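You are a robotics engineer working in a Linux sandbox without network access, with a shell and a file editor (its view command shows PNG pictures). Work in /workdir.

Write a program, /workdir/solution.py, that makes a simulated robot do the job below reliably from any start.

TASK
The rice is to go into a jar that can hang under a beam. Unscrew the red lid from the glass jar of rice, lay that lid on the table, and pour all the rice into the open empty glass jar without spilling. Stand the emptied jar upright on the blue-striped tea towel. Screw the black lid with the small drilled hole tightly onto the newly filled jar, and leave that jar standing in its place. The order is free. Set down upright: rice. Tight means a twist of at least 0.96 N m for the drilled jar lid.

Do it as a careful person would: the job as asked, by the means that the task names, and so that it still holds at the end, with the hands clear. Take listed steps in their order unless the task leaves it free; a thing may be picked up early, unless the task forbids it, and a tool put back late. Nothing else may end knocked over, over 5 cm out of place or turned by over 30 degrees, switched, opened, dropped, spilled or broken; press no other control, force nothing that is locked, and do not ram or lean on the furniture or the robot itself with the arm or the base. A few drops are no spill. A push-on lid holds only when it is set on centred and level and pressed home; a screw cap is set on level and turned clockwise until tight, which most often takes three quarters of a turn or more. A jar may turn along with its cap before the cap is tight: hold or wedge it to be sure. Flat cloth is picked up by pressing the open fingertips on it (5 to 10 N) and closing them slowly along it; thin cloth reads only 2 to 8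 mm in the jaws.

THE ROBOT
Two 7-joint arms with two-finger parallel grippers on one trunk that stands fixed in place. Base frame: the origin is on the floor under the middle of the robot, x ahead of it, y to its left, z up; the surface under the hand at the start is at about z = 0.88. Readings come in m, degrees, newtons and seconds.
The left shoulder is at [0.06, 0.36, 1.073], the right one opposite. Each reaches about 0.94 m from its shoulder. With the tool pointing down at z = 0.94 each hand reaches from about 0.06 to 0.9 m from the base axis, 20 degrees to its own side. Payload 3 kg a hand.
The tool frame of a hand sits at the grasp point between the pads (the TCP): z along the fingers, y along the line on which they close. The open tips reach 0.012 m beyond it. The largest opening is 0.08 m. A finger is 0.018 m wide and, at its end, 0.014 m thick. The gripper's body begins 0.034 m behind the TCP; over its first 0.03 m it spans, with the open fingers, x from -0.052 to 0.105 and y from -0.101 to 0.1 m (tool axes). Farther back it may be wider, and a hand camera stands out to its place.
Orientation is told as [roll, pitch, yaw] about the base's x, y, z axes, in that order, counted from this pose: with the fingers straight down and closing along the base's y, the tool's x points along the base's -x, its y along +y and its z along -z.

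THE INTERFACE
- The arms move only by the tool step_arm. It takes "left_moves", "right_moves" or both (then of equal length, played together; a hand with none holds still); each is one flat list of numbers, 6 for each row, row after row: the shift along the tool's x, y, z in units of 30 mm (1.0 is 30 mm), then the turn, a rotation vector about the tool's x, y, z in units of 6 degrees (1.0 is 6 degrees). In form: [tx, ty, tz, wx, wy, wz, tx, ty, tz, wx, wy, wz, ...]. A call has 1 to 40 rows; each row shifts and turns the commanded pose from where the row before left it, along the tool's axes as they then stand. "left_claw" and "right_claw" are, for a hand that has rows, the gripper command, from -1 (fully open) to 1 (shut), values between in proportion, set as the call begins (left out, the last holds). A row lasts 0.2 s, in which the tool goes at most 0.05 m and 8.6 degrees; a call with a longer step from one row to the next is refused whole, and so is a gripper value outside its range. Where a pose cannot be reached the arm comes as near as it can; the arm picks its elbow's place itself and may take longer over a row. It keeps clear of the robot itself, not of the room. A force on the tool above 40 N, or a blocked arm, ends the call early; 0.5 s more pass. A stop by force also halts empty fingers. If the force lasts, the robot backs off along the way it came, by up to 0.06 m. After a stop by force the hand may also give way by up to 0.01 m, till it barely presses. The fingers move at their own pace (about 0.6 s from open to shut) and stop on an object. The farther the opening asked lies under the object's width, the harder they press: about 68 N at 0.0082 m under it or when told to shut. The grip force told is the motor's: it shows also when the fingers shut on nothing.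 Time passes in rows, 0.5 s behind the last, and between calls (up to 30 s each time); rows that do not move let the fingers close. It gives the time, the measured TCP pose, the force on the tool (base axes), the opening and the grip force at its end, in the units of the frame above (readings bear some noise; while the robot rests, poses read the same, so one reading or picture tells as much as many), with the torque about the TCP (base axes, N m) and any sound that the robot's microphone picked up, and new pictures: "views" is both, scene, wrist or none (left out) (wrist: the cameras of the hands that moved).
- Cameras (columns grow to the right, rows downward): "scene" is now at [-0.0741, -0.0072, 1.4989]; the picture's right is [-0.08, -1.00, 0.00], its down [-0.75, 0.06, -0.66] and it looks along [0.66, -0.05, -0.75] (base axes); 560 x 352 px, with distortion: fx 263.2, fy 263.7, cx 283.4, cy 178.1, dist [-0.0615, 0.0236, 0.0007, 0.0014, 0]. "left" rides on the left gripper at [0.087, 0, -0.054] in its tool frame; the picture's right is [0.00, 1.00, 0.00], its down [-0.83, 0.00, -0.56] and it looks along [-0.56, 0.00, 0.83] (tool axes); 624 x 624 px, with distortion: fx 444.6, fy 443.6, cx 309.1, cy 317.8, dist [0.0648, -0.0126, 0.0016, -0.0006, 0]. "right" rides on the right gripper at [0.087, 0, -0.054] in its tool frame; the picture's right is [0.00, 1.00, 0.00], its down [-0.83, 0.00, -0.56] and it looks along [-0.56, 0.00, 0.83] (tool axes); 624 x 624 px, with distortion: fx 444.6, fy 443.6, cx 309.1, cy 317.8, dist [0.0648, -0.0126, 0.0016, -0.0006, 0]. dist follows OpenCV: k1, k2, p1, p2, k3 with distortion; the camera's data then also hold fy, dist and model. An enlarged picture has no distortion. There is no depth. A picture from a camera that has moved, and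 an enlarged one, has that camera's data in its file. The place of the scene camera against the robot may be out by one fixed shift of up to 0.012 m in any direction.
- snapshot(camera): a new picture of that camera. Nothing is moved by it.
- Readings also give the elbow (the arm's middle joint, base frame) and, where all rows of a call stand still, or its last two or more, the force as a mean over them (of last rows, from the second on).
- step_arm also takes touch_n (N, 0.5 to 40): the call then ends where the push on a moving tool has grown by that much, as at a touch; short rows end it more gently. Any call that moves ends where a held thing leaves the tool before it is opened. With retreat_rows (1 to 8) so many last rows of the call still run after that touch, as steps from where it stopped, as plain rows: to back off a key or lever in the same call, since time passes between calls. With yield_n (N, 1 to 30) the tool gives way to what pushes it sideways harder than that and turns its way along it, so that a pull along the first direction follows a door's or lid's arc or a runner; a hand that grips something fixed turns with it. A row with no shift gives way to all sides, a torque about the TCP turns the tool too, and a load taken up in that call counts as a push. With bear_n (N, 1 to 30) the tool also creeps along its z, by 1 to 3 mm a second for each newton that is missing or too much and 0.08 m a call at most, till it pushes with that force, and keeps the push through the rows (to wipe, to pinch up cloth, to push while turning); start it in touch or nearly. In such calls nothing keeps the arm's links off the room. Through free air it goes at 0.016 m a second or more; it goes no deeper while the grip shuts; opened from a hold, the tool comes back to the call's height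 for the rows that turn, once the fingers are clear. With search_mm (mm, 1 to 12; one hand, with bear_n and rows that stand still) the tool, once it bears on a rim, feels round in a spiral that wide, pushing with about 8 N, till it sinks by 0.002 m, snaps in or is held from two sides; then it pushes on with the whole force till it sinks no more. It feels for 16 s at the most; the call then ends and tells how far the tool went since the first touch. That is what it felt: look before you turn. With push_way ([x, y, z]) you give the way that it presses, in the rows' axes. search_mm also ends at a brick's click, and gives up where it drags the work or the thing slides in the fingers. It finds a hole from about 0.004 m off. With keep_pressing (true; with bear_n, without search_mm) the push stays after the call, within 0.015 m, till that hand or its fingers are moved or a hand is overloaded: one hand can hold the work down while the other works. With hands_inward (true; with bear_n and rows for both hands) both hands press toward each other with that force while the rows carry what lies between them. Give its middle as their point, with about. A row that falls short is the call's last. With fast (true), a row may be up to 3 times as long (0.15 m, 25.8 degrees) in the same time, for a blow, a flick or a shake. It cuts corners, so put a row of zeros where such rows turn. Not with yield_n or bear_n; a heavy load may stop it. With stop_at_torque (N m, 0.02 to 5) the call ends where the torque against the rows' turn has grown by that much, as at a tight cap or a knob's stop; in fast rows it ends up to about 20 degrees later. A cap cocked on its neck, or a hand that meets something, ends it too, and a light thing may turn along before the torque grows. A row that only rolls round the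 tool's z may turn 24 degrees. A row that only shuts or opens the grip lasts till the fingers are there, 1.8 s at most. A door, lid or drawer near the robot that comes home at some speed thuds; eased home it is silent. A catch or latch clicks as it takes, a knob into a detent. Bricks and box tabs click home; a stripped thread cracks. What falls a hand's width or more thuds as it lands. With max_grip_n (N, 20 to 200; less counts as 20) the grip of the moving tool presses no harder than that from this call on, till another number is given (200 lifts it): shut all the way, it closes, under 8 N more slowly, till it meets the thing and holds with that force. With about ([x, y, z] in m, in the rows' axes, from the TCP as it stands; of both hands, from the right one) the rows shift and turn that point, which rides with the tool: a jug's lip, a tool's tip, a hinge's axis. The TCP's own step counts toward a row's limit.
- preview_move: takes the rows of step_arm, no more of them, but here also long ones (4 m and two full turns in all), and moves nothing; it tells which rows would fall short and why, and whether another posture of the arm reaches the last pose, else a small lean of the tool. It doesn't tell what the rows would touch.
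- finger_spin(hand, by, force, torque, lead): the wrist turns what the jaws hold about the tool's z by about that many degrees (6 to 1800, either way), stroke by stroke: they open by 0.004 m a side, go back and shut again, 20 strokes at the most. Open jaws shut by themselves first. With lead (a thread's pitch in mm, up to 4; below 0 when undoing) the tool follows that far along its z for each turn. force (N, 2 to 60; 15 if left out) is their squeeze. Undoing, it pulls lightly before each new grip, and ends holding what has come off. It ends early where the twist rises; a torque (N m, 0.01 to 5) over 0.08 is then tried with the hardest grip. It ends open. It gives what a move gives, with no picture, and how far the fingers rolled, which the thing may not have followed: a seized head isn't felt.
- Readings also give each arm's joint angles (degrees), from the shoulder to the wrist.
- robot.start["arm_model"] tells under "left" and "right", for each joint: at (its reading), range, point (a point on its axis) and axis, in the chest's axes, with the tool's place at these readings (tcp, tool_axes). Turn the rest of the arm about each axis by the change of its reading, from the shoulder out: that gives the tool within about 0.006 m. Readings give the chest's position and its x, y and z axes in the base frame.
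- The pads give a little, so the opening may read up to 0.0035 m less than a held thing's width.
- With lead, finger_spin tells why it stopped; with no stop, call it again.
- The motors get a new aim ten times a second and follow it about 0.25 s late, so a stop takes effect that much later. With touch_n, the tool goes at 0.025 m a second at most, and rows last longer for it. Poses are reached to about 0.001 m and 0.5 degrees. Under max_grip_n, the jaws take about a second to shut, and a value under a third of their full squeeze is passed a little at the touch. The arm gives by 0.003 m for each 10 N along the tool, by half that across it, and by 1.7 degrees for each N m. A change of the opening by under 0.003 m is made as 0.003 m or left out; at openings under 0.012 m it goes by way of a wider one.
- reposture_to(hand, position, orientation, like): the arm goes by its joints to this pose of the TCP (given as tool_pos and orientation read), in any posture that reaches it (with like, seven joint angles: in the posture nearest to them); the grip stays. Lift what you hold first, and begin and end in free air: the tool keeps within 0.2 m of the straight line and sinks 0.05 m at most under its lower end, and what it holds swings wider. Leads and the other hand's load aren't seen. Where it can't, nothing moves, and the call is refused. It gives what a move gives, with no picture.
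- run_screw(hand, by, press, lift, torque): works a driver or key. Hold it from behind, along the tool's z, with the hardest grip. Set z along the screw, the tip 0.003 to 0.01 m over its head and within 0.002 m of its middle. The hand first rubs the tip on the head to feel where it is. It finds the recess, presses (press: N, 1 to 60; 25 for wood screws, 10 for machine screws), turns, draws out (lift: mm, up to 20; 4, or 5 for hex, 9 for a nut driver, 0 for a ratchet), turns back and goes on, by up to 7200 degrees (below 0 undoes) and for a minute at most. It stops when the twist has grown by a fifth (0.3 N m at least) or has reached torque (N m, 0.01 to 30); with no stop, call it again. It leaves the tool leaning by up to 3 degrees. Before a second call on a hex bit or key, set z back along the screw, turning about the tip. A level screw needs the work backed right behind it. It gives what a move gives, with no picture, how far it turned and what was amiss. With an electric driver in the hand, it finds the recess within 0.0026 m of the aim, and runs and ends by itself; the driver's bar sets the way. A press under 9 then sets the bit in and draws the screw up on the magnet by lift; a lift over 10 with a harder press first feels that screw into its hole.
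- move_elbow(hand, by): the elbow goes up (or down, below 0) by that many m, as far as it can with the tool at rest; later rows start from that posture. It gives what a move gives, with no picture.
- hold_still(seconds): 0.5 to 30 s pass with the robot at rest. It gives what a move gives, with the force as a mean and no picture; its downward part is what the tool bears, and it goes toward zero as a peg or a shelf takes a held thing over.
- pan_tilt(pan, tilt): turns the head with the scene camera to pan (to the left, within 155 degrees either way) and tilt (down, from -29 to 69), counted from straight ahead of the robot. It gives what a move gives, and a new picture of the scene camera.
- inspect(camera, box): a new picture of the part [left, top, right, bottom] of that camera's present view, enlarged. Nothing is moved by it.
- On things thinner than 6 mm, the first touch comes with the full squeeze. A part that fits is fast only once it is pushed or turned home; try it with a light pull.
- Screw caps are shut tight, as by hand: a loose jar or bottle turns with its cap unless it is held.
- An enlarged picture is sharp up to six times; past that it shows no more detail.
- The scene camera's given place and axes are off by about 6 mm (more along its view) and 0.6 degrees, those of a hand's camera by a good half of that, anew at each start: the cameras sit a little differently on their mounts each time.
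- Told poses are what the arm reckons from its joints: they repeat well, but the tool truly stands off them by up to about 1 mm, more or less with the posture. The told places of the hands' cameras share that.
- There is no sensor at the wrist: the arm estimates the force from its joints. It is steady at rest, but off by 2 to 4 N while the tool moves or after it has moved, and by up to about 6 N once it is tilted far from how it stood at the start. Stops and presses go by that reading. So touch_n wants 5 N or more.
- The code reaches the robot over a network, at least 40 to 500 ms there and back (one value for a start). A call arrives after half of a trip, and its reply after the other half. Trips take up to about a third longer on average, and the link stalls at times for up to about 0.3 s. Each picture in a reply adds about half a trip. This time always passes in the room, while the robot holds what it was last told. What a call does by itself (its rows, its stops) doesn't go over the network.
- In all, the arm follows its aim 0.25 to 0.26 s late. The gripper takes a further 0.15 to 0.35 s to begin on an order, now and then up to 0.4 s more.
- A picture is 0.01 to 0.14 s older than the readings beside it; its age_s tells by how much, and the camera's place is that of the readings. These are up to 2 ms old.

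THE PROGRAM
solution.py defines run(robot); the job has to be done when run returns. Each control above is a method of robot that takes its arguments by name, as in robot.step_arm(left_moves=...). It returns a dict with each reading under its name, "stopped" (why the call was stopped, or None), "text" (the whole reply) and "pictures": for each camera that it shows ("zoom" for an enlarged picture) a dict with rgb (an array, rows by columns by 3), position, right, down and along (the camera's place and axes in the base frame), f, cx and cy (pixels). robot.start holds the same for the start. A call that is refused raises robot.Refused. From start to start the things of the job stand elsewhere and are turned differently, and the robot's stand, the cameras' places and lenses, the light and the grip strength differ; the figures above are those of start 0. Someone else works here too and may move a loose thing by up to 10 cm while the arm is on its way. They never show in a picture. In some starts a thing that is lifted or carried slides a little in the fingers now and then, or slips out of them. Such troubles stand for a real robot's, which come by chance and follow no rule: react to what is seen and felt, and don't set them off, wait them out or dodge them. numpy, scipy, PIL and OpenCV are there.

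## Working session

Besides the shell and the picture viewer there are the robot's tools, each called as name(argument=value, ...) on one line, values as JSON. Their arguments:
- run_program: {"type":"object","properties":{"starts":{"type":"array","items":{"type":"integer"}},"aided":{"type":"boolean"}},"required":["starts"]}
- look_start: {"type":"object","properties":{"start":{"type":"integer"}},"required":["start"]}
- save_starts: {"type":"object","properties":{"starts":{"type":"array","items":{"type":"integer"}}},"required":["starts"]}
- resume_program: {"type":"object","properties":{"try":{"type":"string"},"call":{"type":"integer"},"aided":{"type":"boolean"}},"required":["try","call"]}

Start 0 reads:
t: 0.0
left_tool_pos: [0.4099, 0.0264, 1.3393]
left_orientation: [0.0, 0.0, 0.0]
left_contact_force: [0.0, 0.0, 0.0]
left_wrist_torque: [0.0, 0.0, 0.0]
left_width: 0.0801
left_grip_force: 0.2
left_joint angles: [36.3, -9.2, 6.4, 89.1, 1.0, 100.0, 42.8]
left_elbow: [0.079, 0.3339, 1.398]
right_tool_pos: [0.3637, -0.3797, 1.3385]
right_orientation: [0.0, 0.0, 0.0]
right_contact_force: [0.0, 0.0, 0.0]
right_wrist_torque: [0.0, 0.0, 0.0]
right_width: 0.0801
right_grip_force: 0.0
right_joint angles: [3.4, -39.2, -3.9, 114.6, -2.6, 104.5, -0.3]
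right_elbow: [-0.075, -0.3742, 1.3699]
chest position: [0.0, -0.0001, 1.0728]
chest axes: [[1.0, 0.0, 0.0], [0.0, 1.0, 0.0], [0.0, 0.0, 1.0]]
head pan, tilt: [-4.6, 48.4]
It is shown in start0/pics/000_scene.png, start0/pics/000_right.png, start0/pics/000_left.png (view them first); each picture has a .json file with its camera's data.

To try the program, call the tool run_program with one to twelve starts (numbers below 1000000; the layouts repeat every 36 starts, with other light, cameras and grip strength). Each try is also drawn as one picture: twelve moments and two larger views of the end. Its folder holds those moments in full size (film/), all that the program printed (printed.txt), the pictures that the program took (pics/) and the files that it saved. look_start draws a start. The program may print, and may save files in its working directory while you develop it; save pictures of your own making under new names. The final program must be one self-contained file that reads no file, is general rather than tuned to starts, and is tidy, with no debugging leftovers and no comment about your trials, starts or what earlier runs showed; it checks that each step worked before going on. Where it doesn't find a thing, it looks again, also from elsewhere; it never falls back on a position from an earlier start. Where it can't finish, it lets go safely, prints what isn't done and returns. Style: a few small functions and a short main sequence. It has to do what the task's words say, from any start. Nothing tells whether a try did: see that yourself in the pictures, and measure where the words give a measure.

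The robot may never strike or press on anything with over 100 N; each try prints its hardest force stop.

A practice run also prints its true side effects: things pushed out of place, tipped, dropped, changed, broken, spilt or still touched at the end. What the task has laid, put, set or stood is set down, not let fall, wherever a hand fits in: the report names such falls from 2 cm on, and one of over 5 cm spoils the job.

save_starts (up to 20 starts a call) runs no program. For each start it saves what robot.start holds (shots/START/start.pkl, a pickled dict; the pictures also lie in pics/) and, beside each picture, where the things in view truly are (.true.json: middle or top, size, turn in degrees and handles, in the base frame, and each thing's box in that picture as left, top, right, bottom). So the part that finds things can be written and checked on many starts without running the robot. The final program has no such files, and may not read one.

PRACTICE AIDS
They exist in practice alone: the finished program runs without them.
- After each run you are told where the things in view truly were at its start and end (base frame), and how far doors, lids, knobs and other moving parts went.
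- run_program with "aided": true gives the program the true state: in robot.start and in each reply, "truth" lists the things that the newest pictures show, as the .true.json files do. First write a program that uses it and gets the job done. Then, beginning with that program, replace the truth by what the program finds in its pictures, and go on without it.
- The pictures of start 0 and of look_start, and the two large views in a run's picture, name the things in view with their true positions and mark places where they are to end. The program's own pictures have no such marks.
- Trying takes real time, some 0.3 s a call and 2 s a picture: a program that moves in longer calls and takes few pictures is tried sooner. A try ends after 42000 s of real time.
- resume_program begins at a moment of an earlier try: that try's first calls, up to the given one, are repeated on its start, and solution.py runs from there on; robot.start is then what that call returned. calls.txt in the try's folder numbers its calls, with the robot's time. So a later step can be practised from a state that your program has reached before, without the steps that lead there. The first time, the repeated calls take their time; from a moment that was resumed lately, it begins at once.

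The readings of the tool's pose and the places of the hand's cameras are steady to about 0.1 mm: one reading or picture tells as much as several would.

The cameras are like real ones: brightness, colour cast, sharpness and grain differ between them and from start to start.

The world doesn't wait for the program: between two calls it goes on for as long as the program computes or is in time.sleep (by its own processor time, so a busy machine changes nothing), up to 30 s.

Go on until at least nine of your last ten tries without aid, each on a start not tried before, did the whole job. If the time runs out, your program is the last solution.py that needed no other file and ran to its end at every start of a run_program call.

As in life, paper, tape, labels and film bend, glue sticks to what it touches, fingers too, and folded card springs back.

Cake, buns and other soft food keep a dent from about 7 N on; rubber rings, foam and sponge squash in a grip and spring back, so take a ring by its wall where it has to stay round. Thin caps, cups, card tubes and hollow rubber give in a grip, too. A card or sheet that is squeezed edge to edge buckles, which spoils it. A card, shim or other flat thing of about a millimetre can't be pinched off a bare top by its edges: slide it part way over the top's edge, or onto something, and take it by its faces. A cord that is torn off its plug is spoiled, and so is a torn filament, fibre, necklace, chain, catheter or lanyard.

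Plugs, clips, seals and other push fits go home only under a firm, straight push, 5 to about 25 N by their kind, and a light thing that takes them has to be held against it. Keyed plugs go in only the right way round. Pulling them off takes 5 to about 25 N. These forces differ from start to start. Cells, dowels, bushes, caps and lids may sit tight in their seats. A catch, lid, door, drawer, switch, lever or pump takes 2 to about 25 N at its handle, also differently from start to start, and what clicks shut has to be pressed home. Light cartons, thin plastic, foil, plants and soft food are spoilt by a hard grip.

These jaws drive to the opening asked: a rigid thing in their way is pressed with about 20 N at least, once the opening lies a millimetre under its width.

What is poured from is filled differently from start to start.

```bash
cd /workdir; ls -laR . | head -50; cat start0/pics/*.json; nproc; python3 -c "import numpy, scipy, cv2, PIL; print(numpy.__version__, scipy.__version__, cv2.__version__, PIL.__version__)"
```

```text
.:
total 16
drwxr-xr-x  4 agent agent 4096 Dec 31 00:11 .
drwxr-xr-x 22 root  root  4096 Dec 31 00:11 ..
drwxr-xr-x  2 agent agent 4096 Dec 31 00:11 pics
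drwxr-xr-x  3 agent agent 4096 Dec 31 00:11 start0

./pics:
total 8
drwxr-xr-x 2 agent agent 4096 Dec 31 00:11 .
drwxr-xr-x 4 agent agent 4096 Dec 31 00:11 ..

./start0:
total 12
drwxr-xr-x 3 agent agent 4096 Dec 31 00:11 .
drwxr-xr-x 4 agent agent 4096 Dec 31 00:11 ..
drwxr-xr-x 2 agent agent 4096 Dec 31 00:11 pics

./start0/pics:
total 1412
drwxr-xr-x 2 agent agent   4096 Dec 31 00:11 .
drwxr-xr-x 3 agent agent   4096 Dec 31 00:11 ..
-rw-r--r-- 1 agent agent    274 Jan  1  1970 000_left.json
-rw-r--r-- 1 agent agent 564604 Jan  1  1970 000_left.png
-rw-r--r-- 1 agent agent    274 Jan  1  1970 000_right.json
-rw-r--r-- 1 agent agent 538373 Jan  1  1970 000_right.png
-rw-r--r-- 1 agent agent    279 Jan  1  1970 000_scene.json
-rw-r--r-- 1 agent agent 319132 Jan  1  1970 000_scene.png
{"position": [0.3236, 0.0272, 1.393], "right": [-0.0015, 1.0, -0.0006], "down": [0.8269, 0.0016, 0.5624], "along": [0.5624, 0.0004, -0.8269], "f": 444.6, "cx": 309.1, "cy": 317.8, "fy": 443.6, "dist": [0.0648, -0.0126, 0.0016, -0.0006, 0], "model": "radial", "age_s": 0.031}{"position": [0.2771, -0.38, 1.3923], "right": [-0.0013, 1.0, -0.0001], "down": [0.8267, 0.0012, 0.5626], "along": [0.5626, 0.0006, -0.8267], "f": 444.6, "cx": 309.1, "cy": 317.8, "fy": 443.6, "dist": [0.0648, -0.0126, 0.0016, -0.0006, 0], "model": "radial", "age_s": 0.052}{"position": [-0.0741, -0.0072, 1.4989], "right": [-0.0803, -0.9968, 0.0], "down": [-0.7458, 0.0601, -0.6635], "along": [0.6613, -0.0533, -0.7482], "f": 263.2, "cx": 283.4, "cy": 178.1, "fy": 263.7, "dist": [-0.0615, 0.0236, 0.0007, 0.0014, 0], "model": "radial", "age_s": 0.047}2
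2.3.5 1.16.1 4.12.0 12.3.0
```

View /workdir/start0/pics/000_scene.png

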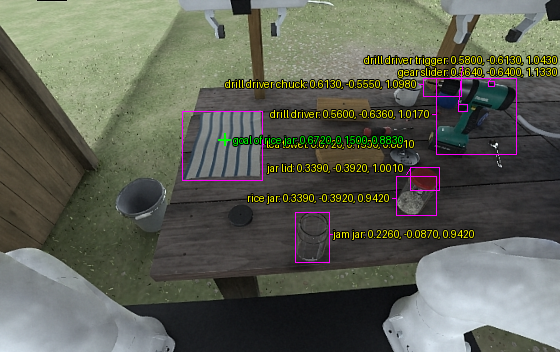

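View /workdir/start0/pics/000_right.png

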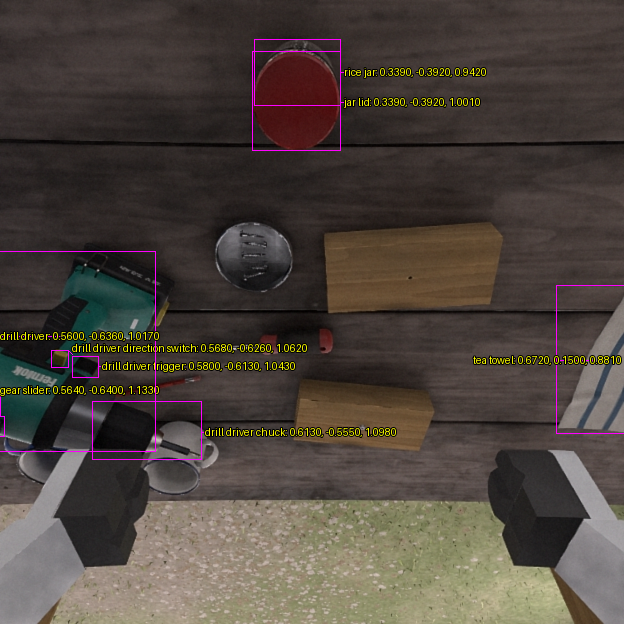

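View /workdir/start0/pics/000_left.png

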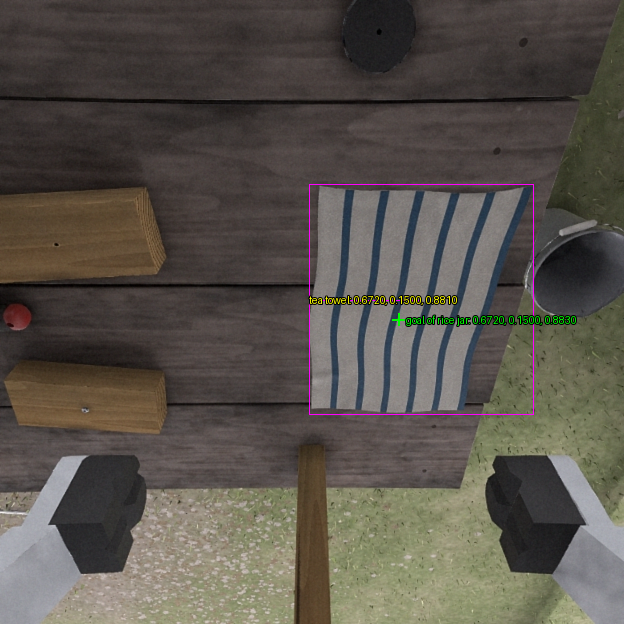

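save_starts(starts=[0,1,2,3,4,5,6,7,8,9,10,11,12,13,14,15,16,17,18,19])

```text
shots/0: start.pkl, pics/000_scene.true.json, pics/000_right.true.json, pics/000_left.true.json
shots/1: start.pkl, pics/000_scene.true.json, pics/000_right.true.json, pics/000_left.true.json
shots/2: start.pkl, pics/000_scene.true.json, pics/000_right.true.json, pics/000_left.true.json
shots/3: start.pkl, pics/000_scene.true.json, pics/000_right.true.json, pics/000_left.true.json
shots/4: start.pkl, pics/000_scene.true.json, pics/000_right.true.json, pics/000_left.true.json
shots/5: start.pkl, pics/000_scene.true.json, pics/000_right.true.json, pics/000_left.true.json
shots/6: start.pkl, pics/000_scene.true.json, pics/000_right.true.json, pics/000_left.true.json
shots/7: start.pkl, pics/000_scene.true.json, pics/000_right.true.json, pics/000_left.true.json
shots/8: start.pkl, pics/000_scene.true.json, pics/000_right.true.json, pics/000_left.true.json
shots/9: start.pkl, pics/000_scene.true.json, pics/000_right.true.json, pics/000_left.true.json
shots/10: start.pkl, pics/000_scene.true.json, pics/000_right.true.json, pics/000_left.true.json
shots/11: start.pkl, pics/000_scene.true.json, pics/000_right.true.json, pics/000_left.true.json
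shots/12: start.pkl, pics/000_scene.true.json, pics/000_right.true.json, pics/000_left.true.json
shots/13: start.pkl, pics/000_scene.true.json, pics/000_right.true.json, pics/000_left.true.json
shots/14: start.pkl, pics/000_scene.true.json, pics/000_right.true.json, pics/000_left.true.json
shots/15: start.pkl, pics/000_scene.true.json, pics/000_right.true.json, pics/000_left.true.json
shots/16: start.pkl, pics/000_scene.true.json, pics/000_right.true.json, pics/000_left.true.json
shots/17: start.pkl, pics/000_scene.true.json, pics/000_right.true.json, pics/000_left.true.json
shots/18: start.pkl, pics/000_scene.true.json, pics/000_right.true.json, pics/000_left.true.json
shots/19: start.pkl, pics/000_scene.true.json, pics/000_right.true.json, pics/000_left.true.json
```

```bash
cd /workdir; ls shots/0 shots/0/pics; cat shots/0/pics/*.true.json; python3 -c "
import pickle
d=pickle.load(open('shots/0/start.pkl','rb'))
for k,v in d.items():
    if k=='pictures':
        for c,p in v.items(): print(c,{a:(b if a!='rgb' else b.shape) for a,b in p.items()})
    else: print(k,':',v)
"
```

```text
shots/0:
pics
start.pkl

shots/0/pics:
000_left.json
000_left.png
000_left.true.json
000_right.json
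000_right.png
000_right.true.json
000_scene.json
000_scene.png
000_scene.true.json
{"time_s": 0.0, "things": [{"name": "rice jar", "centre": [0.339, -0.392, 0.942], "size": [0.072, 0.072, 0.125], "yaw": 103.0, "tilt": 0, "foot_top_z": [0.88, 1.005]}, {"name": "jam jar", "centre": [0.226, -0.087, 0.942], "size": [0.072, 0.072, 0.125], "yaw": -48.0, "tilt": 0, "foot_top_z": [0.88, 1.005]}, {"name": "tea towel", "centre": [0.672, 0.15, 0.881], "corners": [[0.847, 0.027, 0.882], [0.85, 0.27, 0.882], [0.488, 0.279, 0.882], [0.486, 0.036, 0.881]], "top_z": 0.884, "own_corners": [[0.488, 0.279, 0.882], [0.486, 0.036, 0.881], [0.847, 0.027, 0.882], [0.85, 0.27, 0.882]], "lies_open": 1.0, "box": [309, 184, 533, 414]}, {"name": "jar lid", "centre": [0.339, -0.392, 1.001], "size": [0.07, 0.07, 0.011], "yaw": 103.0, "tilt": 0, "foot_top_z": [0.996, 1.007]}, {"name": "gear slider", "centre": [0.564, -0.64, 1.133], "handles": [[0.564, -0.64, 1.134]], "moves": "slides", "axis": [0.5, 0.87, 0.0], "now": 0.0, "shut_open": [0.0, 0.01]}, {"name": "drill driver chuck", "centre": [0.613, -0.555, 1.098], "moves": "turns", "axis": [0.5, 0.87, 0.0], "pivot": [0.61, -0.561, 1.098], "now": 0.0, "shut_open": [0.0, 360.0]}, {"name": "drill driver direction switch", "centre": [0.568, -0.626, 1.062], "handles": [[0.568, -0.626, 1.062]], "moves": "slides", "axis": [-0.87, 0.5, 0.0], "now": 0.004, "shut_open": [-0.004, 0.004]}, {"name": "drill driver trigger", "centre": [0.58, -0.613, 1.043], "moves": "slides", "axis": [-0.5, -0.87, 0.0], "now": -0.0, "shut_open": [0.0, 0.009]}, {"name": "drill driver", "centre": [0.56, -0.636, 1.017], "size": [0.227, 0.081, 0.144], "yaw": 55.0, "tilt": 90, "foot_top_z": [0.904, 1.131]}]}{"time_s": 0.0, "things": [{"name": "rice jar", "centre": [0.339, -0.392, 0.942],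 "size": [0.072, 0.072, 0.125], "yaw": 103.0, "tilt": 0, "foot_top_z": [0.88, 1.005], "box": [254, 39, 340, 105]}, {"name": "jam jar", "centre": [0.226, -0.087, 0.942], "size": [0.072, 0.072, 0.125], "yaw": -48.0, "tilt": 0, "foot_top_z": [0.88, 1.005]}, {"name": "tea towel", "centre": [0.672, 0.15, 0.881], "corners": [[0.847, 0.027, 0.882], [0.85, 0.27, 0.882], [0.488, 0.279, 0.882], [0.486, 0.036, 0.881]], "top_z": 0.884, "own_corners": [[0.488, 0.279, 0.882], [0.486, 0.036, 0.881], [0.847, 0.027, 0.882], [0.85, 0.27, 0.882]], "lies_open": 1.0, "box": [556, 285, 631, 433]}, {"name": "jar lid", "centre": [0.339, -0.392, 1.001], "size": [0.07, 0.07, 0.011], "yaw": 103.0, "tilt": 0, "foot_top_z": [0.996, 1.007], "box": [252, 51, 340, 150]}, {"name": "gear slider", "centre": [0.564, -0.64, 1.133], "handles": [[0.564, -0.64, 1.134]], "moves": "slides", "axis": [0.5, 0.87, 0.0], "now": 0.0, "shut_open": [0.0, 0.01], "box": [-14, 416, 4, 436]}, {"name": "drill driver chuck", "centre": [0.613, -0.555, 1.098], "moves": "turns", "axis": [0.5, 0.87, 0.0], "pivot": [0.61, -0.561, 1.098], "now": 0.0, "shut_open": [0.0, 360.0], "box": [92, 401, 201, 459]}, {"name": "drill driver direction switch", "centre": [0.568, -0.626, 1.062], "handles": [[0.568, -0.626, 1.062]], "moves": "slides", "axis": [-0.87, 0.5, 0.0], "now": 0.004, "shut_open": [-0.004, 0.004], "box": [51, 350, 68, 367]}, {"name": "drill driver trigger", "centre": [0.58, -0.613, 1.043], "moves": "slides", "axis": [-0.5, -0.87, 0.0], "now": -0.0, "shut_open": [0.0, 0.009], "box": [72, 356, 98, 377]}, {"name": "drill driver", "centre": [0.56, -0.636, 1.017], "size": [0.227, 0.081, 0.144], "yaw": 55.0, "tilt": 90, "foot_top_z": [0.904, 1.131], "box": [-14, 251, 155, 451]}]}{"time_s": 0.0, "things": [{"name": "rice jar", "centre":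 [0.339, -0.392, 0.942], "size": [0.072, 0.072, 0.125], "yaw": 103.0, "tilt": 0, "foot_top_z": [0.88, 1.005], "box": [396, 176, 436, 215]}, {"name": "jam jar", "centre": [0.226, -0.087, 0.942], "size": [0.072, 0.072, 0.125], "yaw": -48.0, "tilt": 0, "foot_top_z": [0.88, 1.005], "box": [295, 212, 329, 262]}, {"name": "tea towel", "centre": [0.672, 0.15, 0.881], "corners": [[0.847, 0.027, 0.882], [0.85, 0.27, 0.882], [0.488, 0.279, 0.882], [0.486, 0.036, 0.881]], "top_z": 0.884, "own_corners": [[0.488, 0.279, 0.882], [0.486, 0.036, 0.881], [0.847, 0.027, 0.882], [0.85, 0.27, 0.882]], "lies_open": 1.0, "box": [182, 111, 262, 180]}, {"name": "jar lid", "centre": [0.339, -0.392, 1.001], "size": [0.07, 0.07, 0.011], "yaw": 103.0, "tilt": 0, "foot_top_z": [0.996, 1.007], "box": [410, 167, 439, 190]}, {"name": "gear slider", "centre": [0.564, -0.64, 1.133], "handles": [[0.564, -0.64, 1.134]], "moves": "slides", "axis": [0.5, 0.87, 0.0], "now": 0.0, "shut_open": [0.0, 0.01], "box": [488, 81, 494, 86]}, {"name": "drill driver chuck", "centre": [0.613, -0.555, 1.098], "moves": "turns", "axis": [0.5, 0.87, 0.0], "pivot": [0.61, -0.561, 1.098], "now": 0.0, "shut_open": [0.0, 360.0], "box": [423, 78, 461, 96]}, {"name": "drill driver direction switch", "centre": [0.568, -0.626, 1.062], "handles": [[0.568, -0.626, 1.062]], "moves": "slides", "axis": [-0.87, 0.5, 0.0], "now": 0.004, "shut_open": [-0.004, 0.004]}, {"name": "drill driver trigger", "centre": [0.58, -0.613, 1.043], "moves": "slides", "axis": [-0.5, -0.87, 0.0], "now": -0.0, "shut_open": [0.0, 0.009], "box": [458, 104, 467, 111]}, {"name": "drill driver", "centre": [0.56, -0.636, 1.017], "size": [0.227, 0.081, 0.144], "yaw": 55.0, "tilt": 90, "foot_top_z": [0.904, 1.131], "box": [436, 78, 516, 154]}]}stopped : None
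text : t: 0.0
left_tool_pos: [0.4099, 0.0264, 1.3393]
left_orientation: [0.0, 0.0, 0.0]
left_contact_force: [0.0, 0.0, 0.0]
left_wrist_torque: [0.0, 0.0, 0.0]
left_width: 0.0801
left_grip_force: 0.2
left_joint angles: [36.3, -9.2, 6.4, 89.1, 1.0, 100.0, 42.8]
left_elbow: [0.079, 0.3339, 1.398]
right_tool_pos: [0.3637, -0.3797, 1.3385]
right_orientation: [0.0, 0.0, 0.0]
right_contact_force: [0.0, 0.0, 0.0]
right_wrist_torque: [0.0, 0.0, 0.0]
right_width: 0.0801
right_grip_force: 0.0
right_joint angles: [3.4, -39.2, -3.9, 114.6, -2.6, 104.5, -0.3]
right_elbow: [-0.075, -0.3742, 1.3699]
chest position: [0.0, -0.0001, 1.0728]
chest axes: [[1.0, 0.0, 0.0], [0.0, 1.0, 0.0], [0.0, 0.0, 1.0]]
head pan, tilt: [-4.6, 48.4]
t : 0.0
left_tool_pos : [0.4099, 0.0264, 1.3393]
left_orientation : [0.0, 0.0, 0.0]
left_contact_force : [0.0, 0.0, 0.0]
left_wrist_torque : [0.0, 0.0, 0.0]
left_width : 0.0801
left_grip_force : 0.2
left_joint angles : [36.3, -9.2, 6.4, 89.1, 1.0, 100.0, 42.8]
left_elbow : [0.079, 0.3339, 1.398]
right_tool_pos : [0.3637, -0.3797, 1.3385]
right_orientation : [0.0, 0.0, 0.0]
right_contact_force : [0.0, 0.0, 0.0]
right_wrist_torque : [0.0, 0.0, 0.0]
right_width : 0.0801
right_grip_force : 0.0
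right_joint angles : [3.4, -39.2, -3.9, 114.6, -2.6, 104.5, -0.3]
right_elbow : [-0.075, -0.3742, 1.3699]
chest position : [0.0, -0.0001, 1.0728]
chest axes : [[1.0, 0.0, 0.0], [0.0, 1.0, 0.0], [0.0, 0.0, 1.0]]
head pan, tilt : [-4.6, 48.4]
scene {'position': array([-0.0741, -0.0072,  1.4989]), 'right': array([-0.0803, -0.9968,  0.    ]), 'down': array([-0.7458,  0.0601, -0.6635]), 'along': array([ 0.6613, -0.0533, -0.7482]), 'f': 263.2, 'cx': 283.4, 'cy': 178.1, 'fy': 263.7, 'dist': array([-0.0615,  0.0236,  0.0007,  0.0014,  0.    ]), 'model': 'radial', 'age_s': 0.047, 'rgb': (352, 560, 3)}
right {'position': array([ 0.2771, -0.38  ,  1.3923]), 'right': array([-1.3e-03,  1.0e+00, -1.0e-04]), 'down': array([0.8267, 0.0012, 0.5626]), 'along': array([ 5.626e-01,  6.000e-04, -8.267e-01]), 'f': 444.6, 'cx': 309.1, 'cy': 317.8, 'fy': 443.6, 'dist': array([ 0.0648, -0.0126,  0.0016, -0.0006,  0.    ]), 'model': 'radial', 'age_s': 0.052, 'rgb': (624, 624, 3)}
left {'position': array([0.3236, 0.0272, 1.393 ]), 'right': array([-1.5e-03,  1.0e+00, -6.0e-04]), 'down': array([0.8269, 0.0016, 0.5624]), 'along': array([ 5.624e-01,  4.000e-04, -8.269e-01]), 'f': 444.6, 'cx': 309.1, 'cy': 317.8, 'fy': 443.6, 'dist': array([ 0.0648, -0.0126,  0.0016, -0.0006,  0.    ]), 'model': 'radial', 'age_s': 0.031, 'rgb': (624, 624, 3)}
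arm_model : {'left': {'at': [36.29, -9.16, 6.41, 89.06, 1.05, 100.02, 42.81], 'range': [[-164.0, 164.0], [-99.0, 99.0], [-164.0, 164.0], [6.0, 174.0], [-164.0, 164.0], [-33.0, 179.0], [-209.0, 119.0]], 'point': [[0.06, 0.36, 0.0], [0.06, 0.36, 0.0], [0.0194, 0.3898, 0.312], [0.0792, 0.3345, 0.325], [0.3451, 0.0863, 0.4732], [0.3451, 0.0863, 0.4732], [0.4097, 0.0264, 0.3662]], 'axis': [[0.0, 0.0, -1.0], [0.5918, 0.8061, 0.0], [0.1283, -0.0942, -0.9872], [0.6769, 0.7358, 0.0178], [-0.7226, 0.669, -0.1744], [0.6794, 0.7338, -0.0002], [-0.0001, 0.0004, 1.0]], 'slides': [False, False, False, False, False, False, False], 'tcp': [0.4097, 0.0264, 0.2662], 'tool_axes': [[-1.0, -0.0003, -0.0001], [-0.0003, 1.0, -0.0004], [0.0001, -0.0004, -1.0]]}, 'right': {'at': [3.37, -39.2, -3.93, 114.64, -2.56, 104.47, -0.32], 'range': [[-164.0, 164.0], [-99.0, 99.0], [-164.0, 164.0], [6.0, 174.0], [-164.0, 164.0], [-33.0, 179.0], [-209.0, 119.0]], 'point': [[0.06, -0.36, 0.0], [0.06, -0.36, 0.0], [-0.1394, -0.3717, 0.2449], [-0.0754, -0.3736, 0.2969], [0.2758, -0.3793, 0.4727], [0.2758, -0.3793, 0.4727], [0.3638, -0.3797, 0.3657]], 'axis': [[0.0, 0.0, 1.0], [-0.0588, 0.9983, 0.0], [-0.6309, -0.0372, 0.7749], [-0.0057, 0.999, 0.0433], [0.9682, -0.0053, 0.25], [0.0055, 1.0, 0.0001], [0.0001, 0.0001, -1.0]], 'slides': [False, False, False, False, False, False, False], 'tcp': [0.3638, -0.3797, 0.2657], 'tool_axes': [[-1.0, -0.0001, -0.0001], [-0.0001, 1.0, 0.0001], [0.0001, 0.0001, -1.0]]}}
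```

save_starts(starts=[20,21,22,23,24,25,26,27,28,29,30,31,32,33,34,35])

```text
shots/20: start.pkl, pics/000_scene.true.json, pics/000_right.true.json, pics/000_left.true.json
shots/21: start.pkl, pics/000_scene.true.json, pics/000_right.true.json, pics/000_left.true.json
shots/22: start.pkl, pics/000_scene.true.json, pics/000_right.true.json, pics/000_left.true.json
shots/23: start.pkl, pics/000_scene.true.json, pics/000_right.true.json, pics/000_left.true.json
shots/24: start.pkl, pics/000_scene.true.json, pics/000_right.true.json, pics/000_left.true.json
shots/25: start.pkl, pics/000_scene.true.json, pics/000_right.true.json, pics/000_left.true.json
shots/26: start.pkl, pics/000_scene.true.json, pics/000_right.true.json, pics/000_left.true.json
shots/27: start.pkl, pics/000_scene.true.json, pics/000_right.true.json, pics/000_left.true.json
shots/28: start.pkl, pics/000_scene.true.json, pics/000_right.true.json, pics/000_left.true.json
shots/29: start.pkl, pics/000_scene.true.json, pics/000_right.true.json, pics/000_left.true.json
shots/30: start.pkl, pics/000_scene.true.json, pics/000_right.true.json, pics/000_left.true.json
shots/31: start.pkl, pics/000_scene.true.json, pics/000_right.true.json, pics/000_left.true.json
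shots/32: start.pkl, pics/000_scene.true.json, pics/000_right.true.json, pics/000_left.true.json
shots/33: start.pkl, pics/000_scene.true.json, pics/000_right.true.json, pics/000_left.true.json
shots/34: start.pkl, pics/000_scene.true.json, pics/000_right.true.json, pics/000_left.true.json
shots/35: start.pkl, pics/000_scene.true.json, pics/000_right.true.json, pics/000_left.true.json
```

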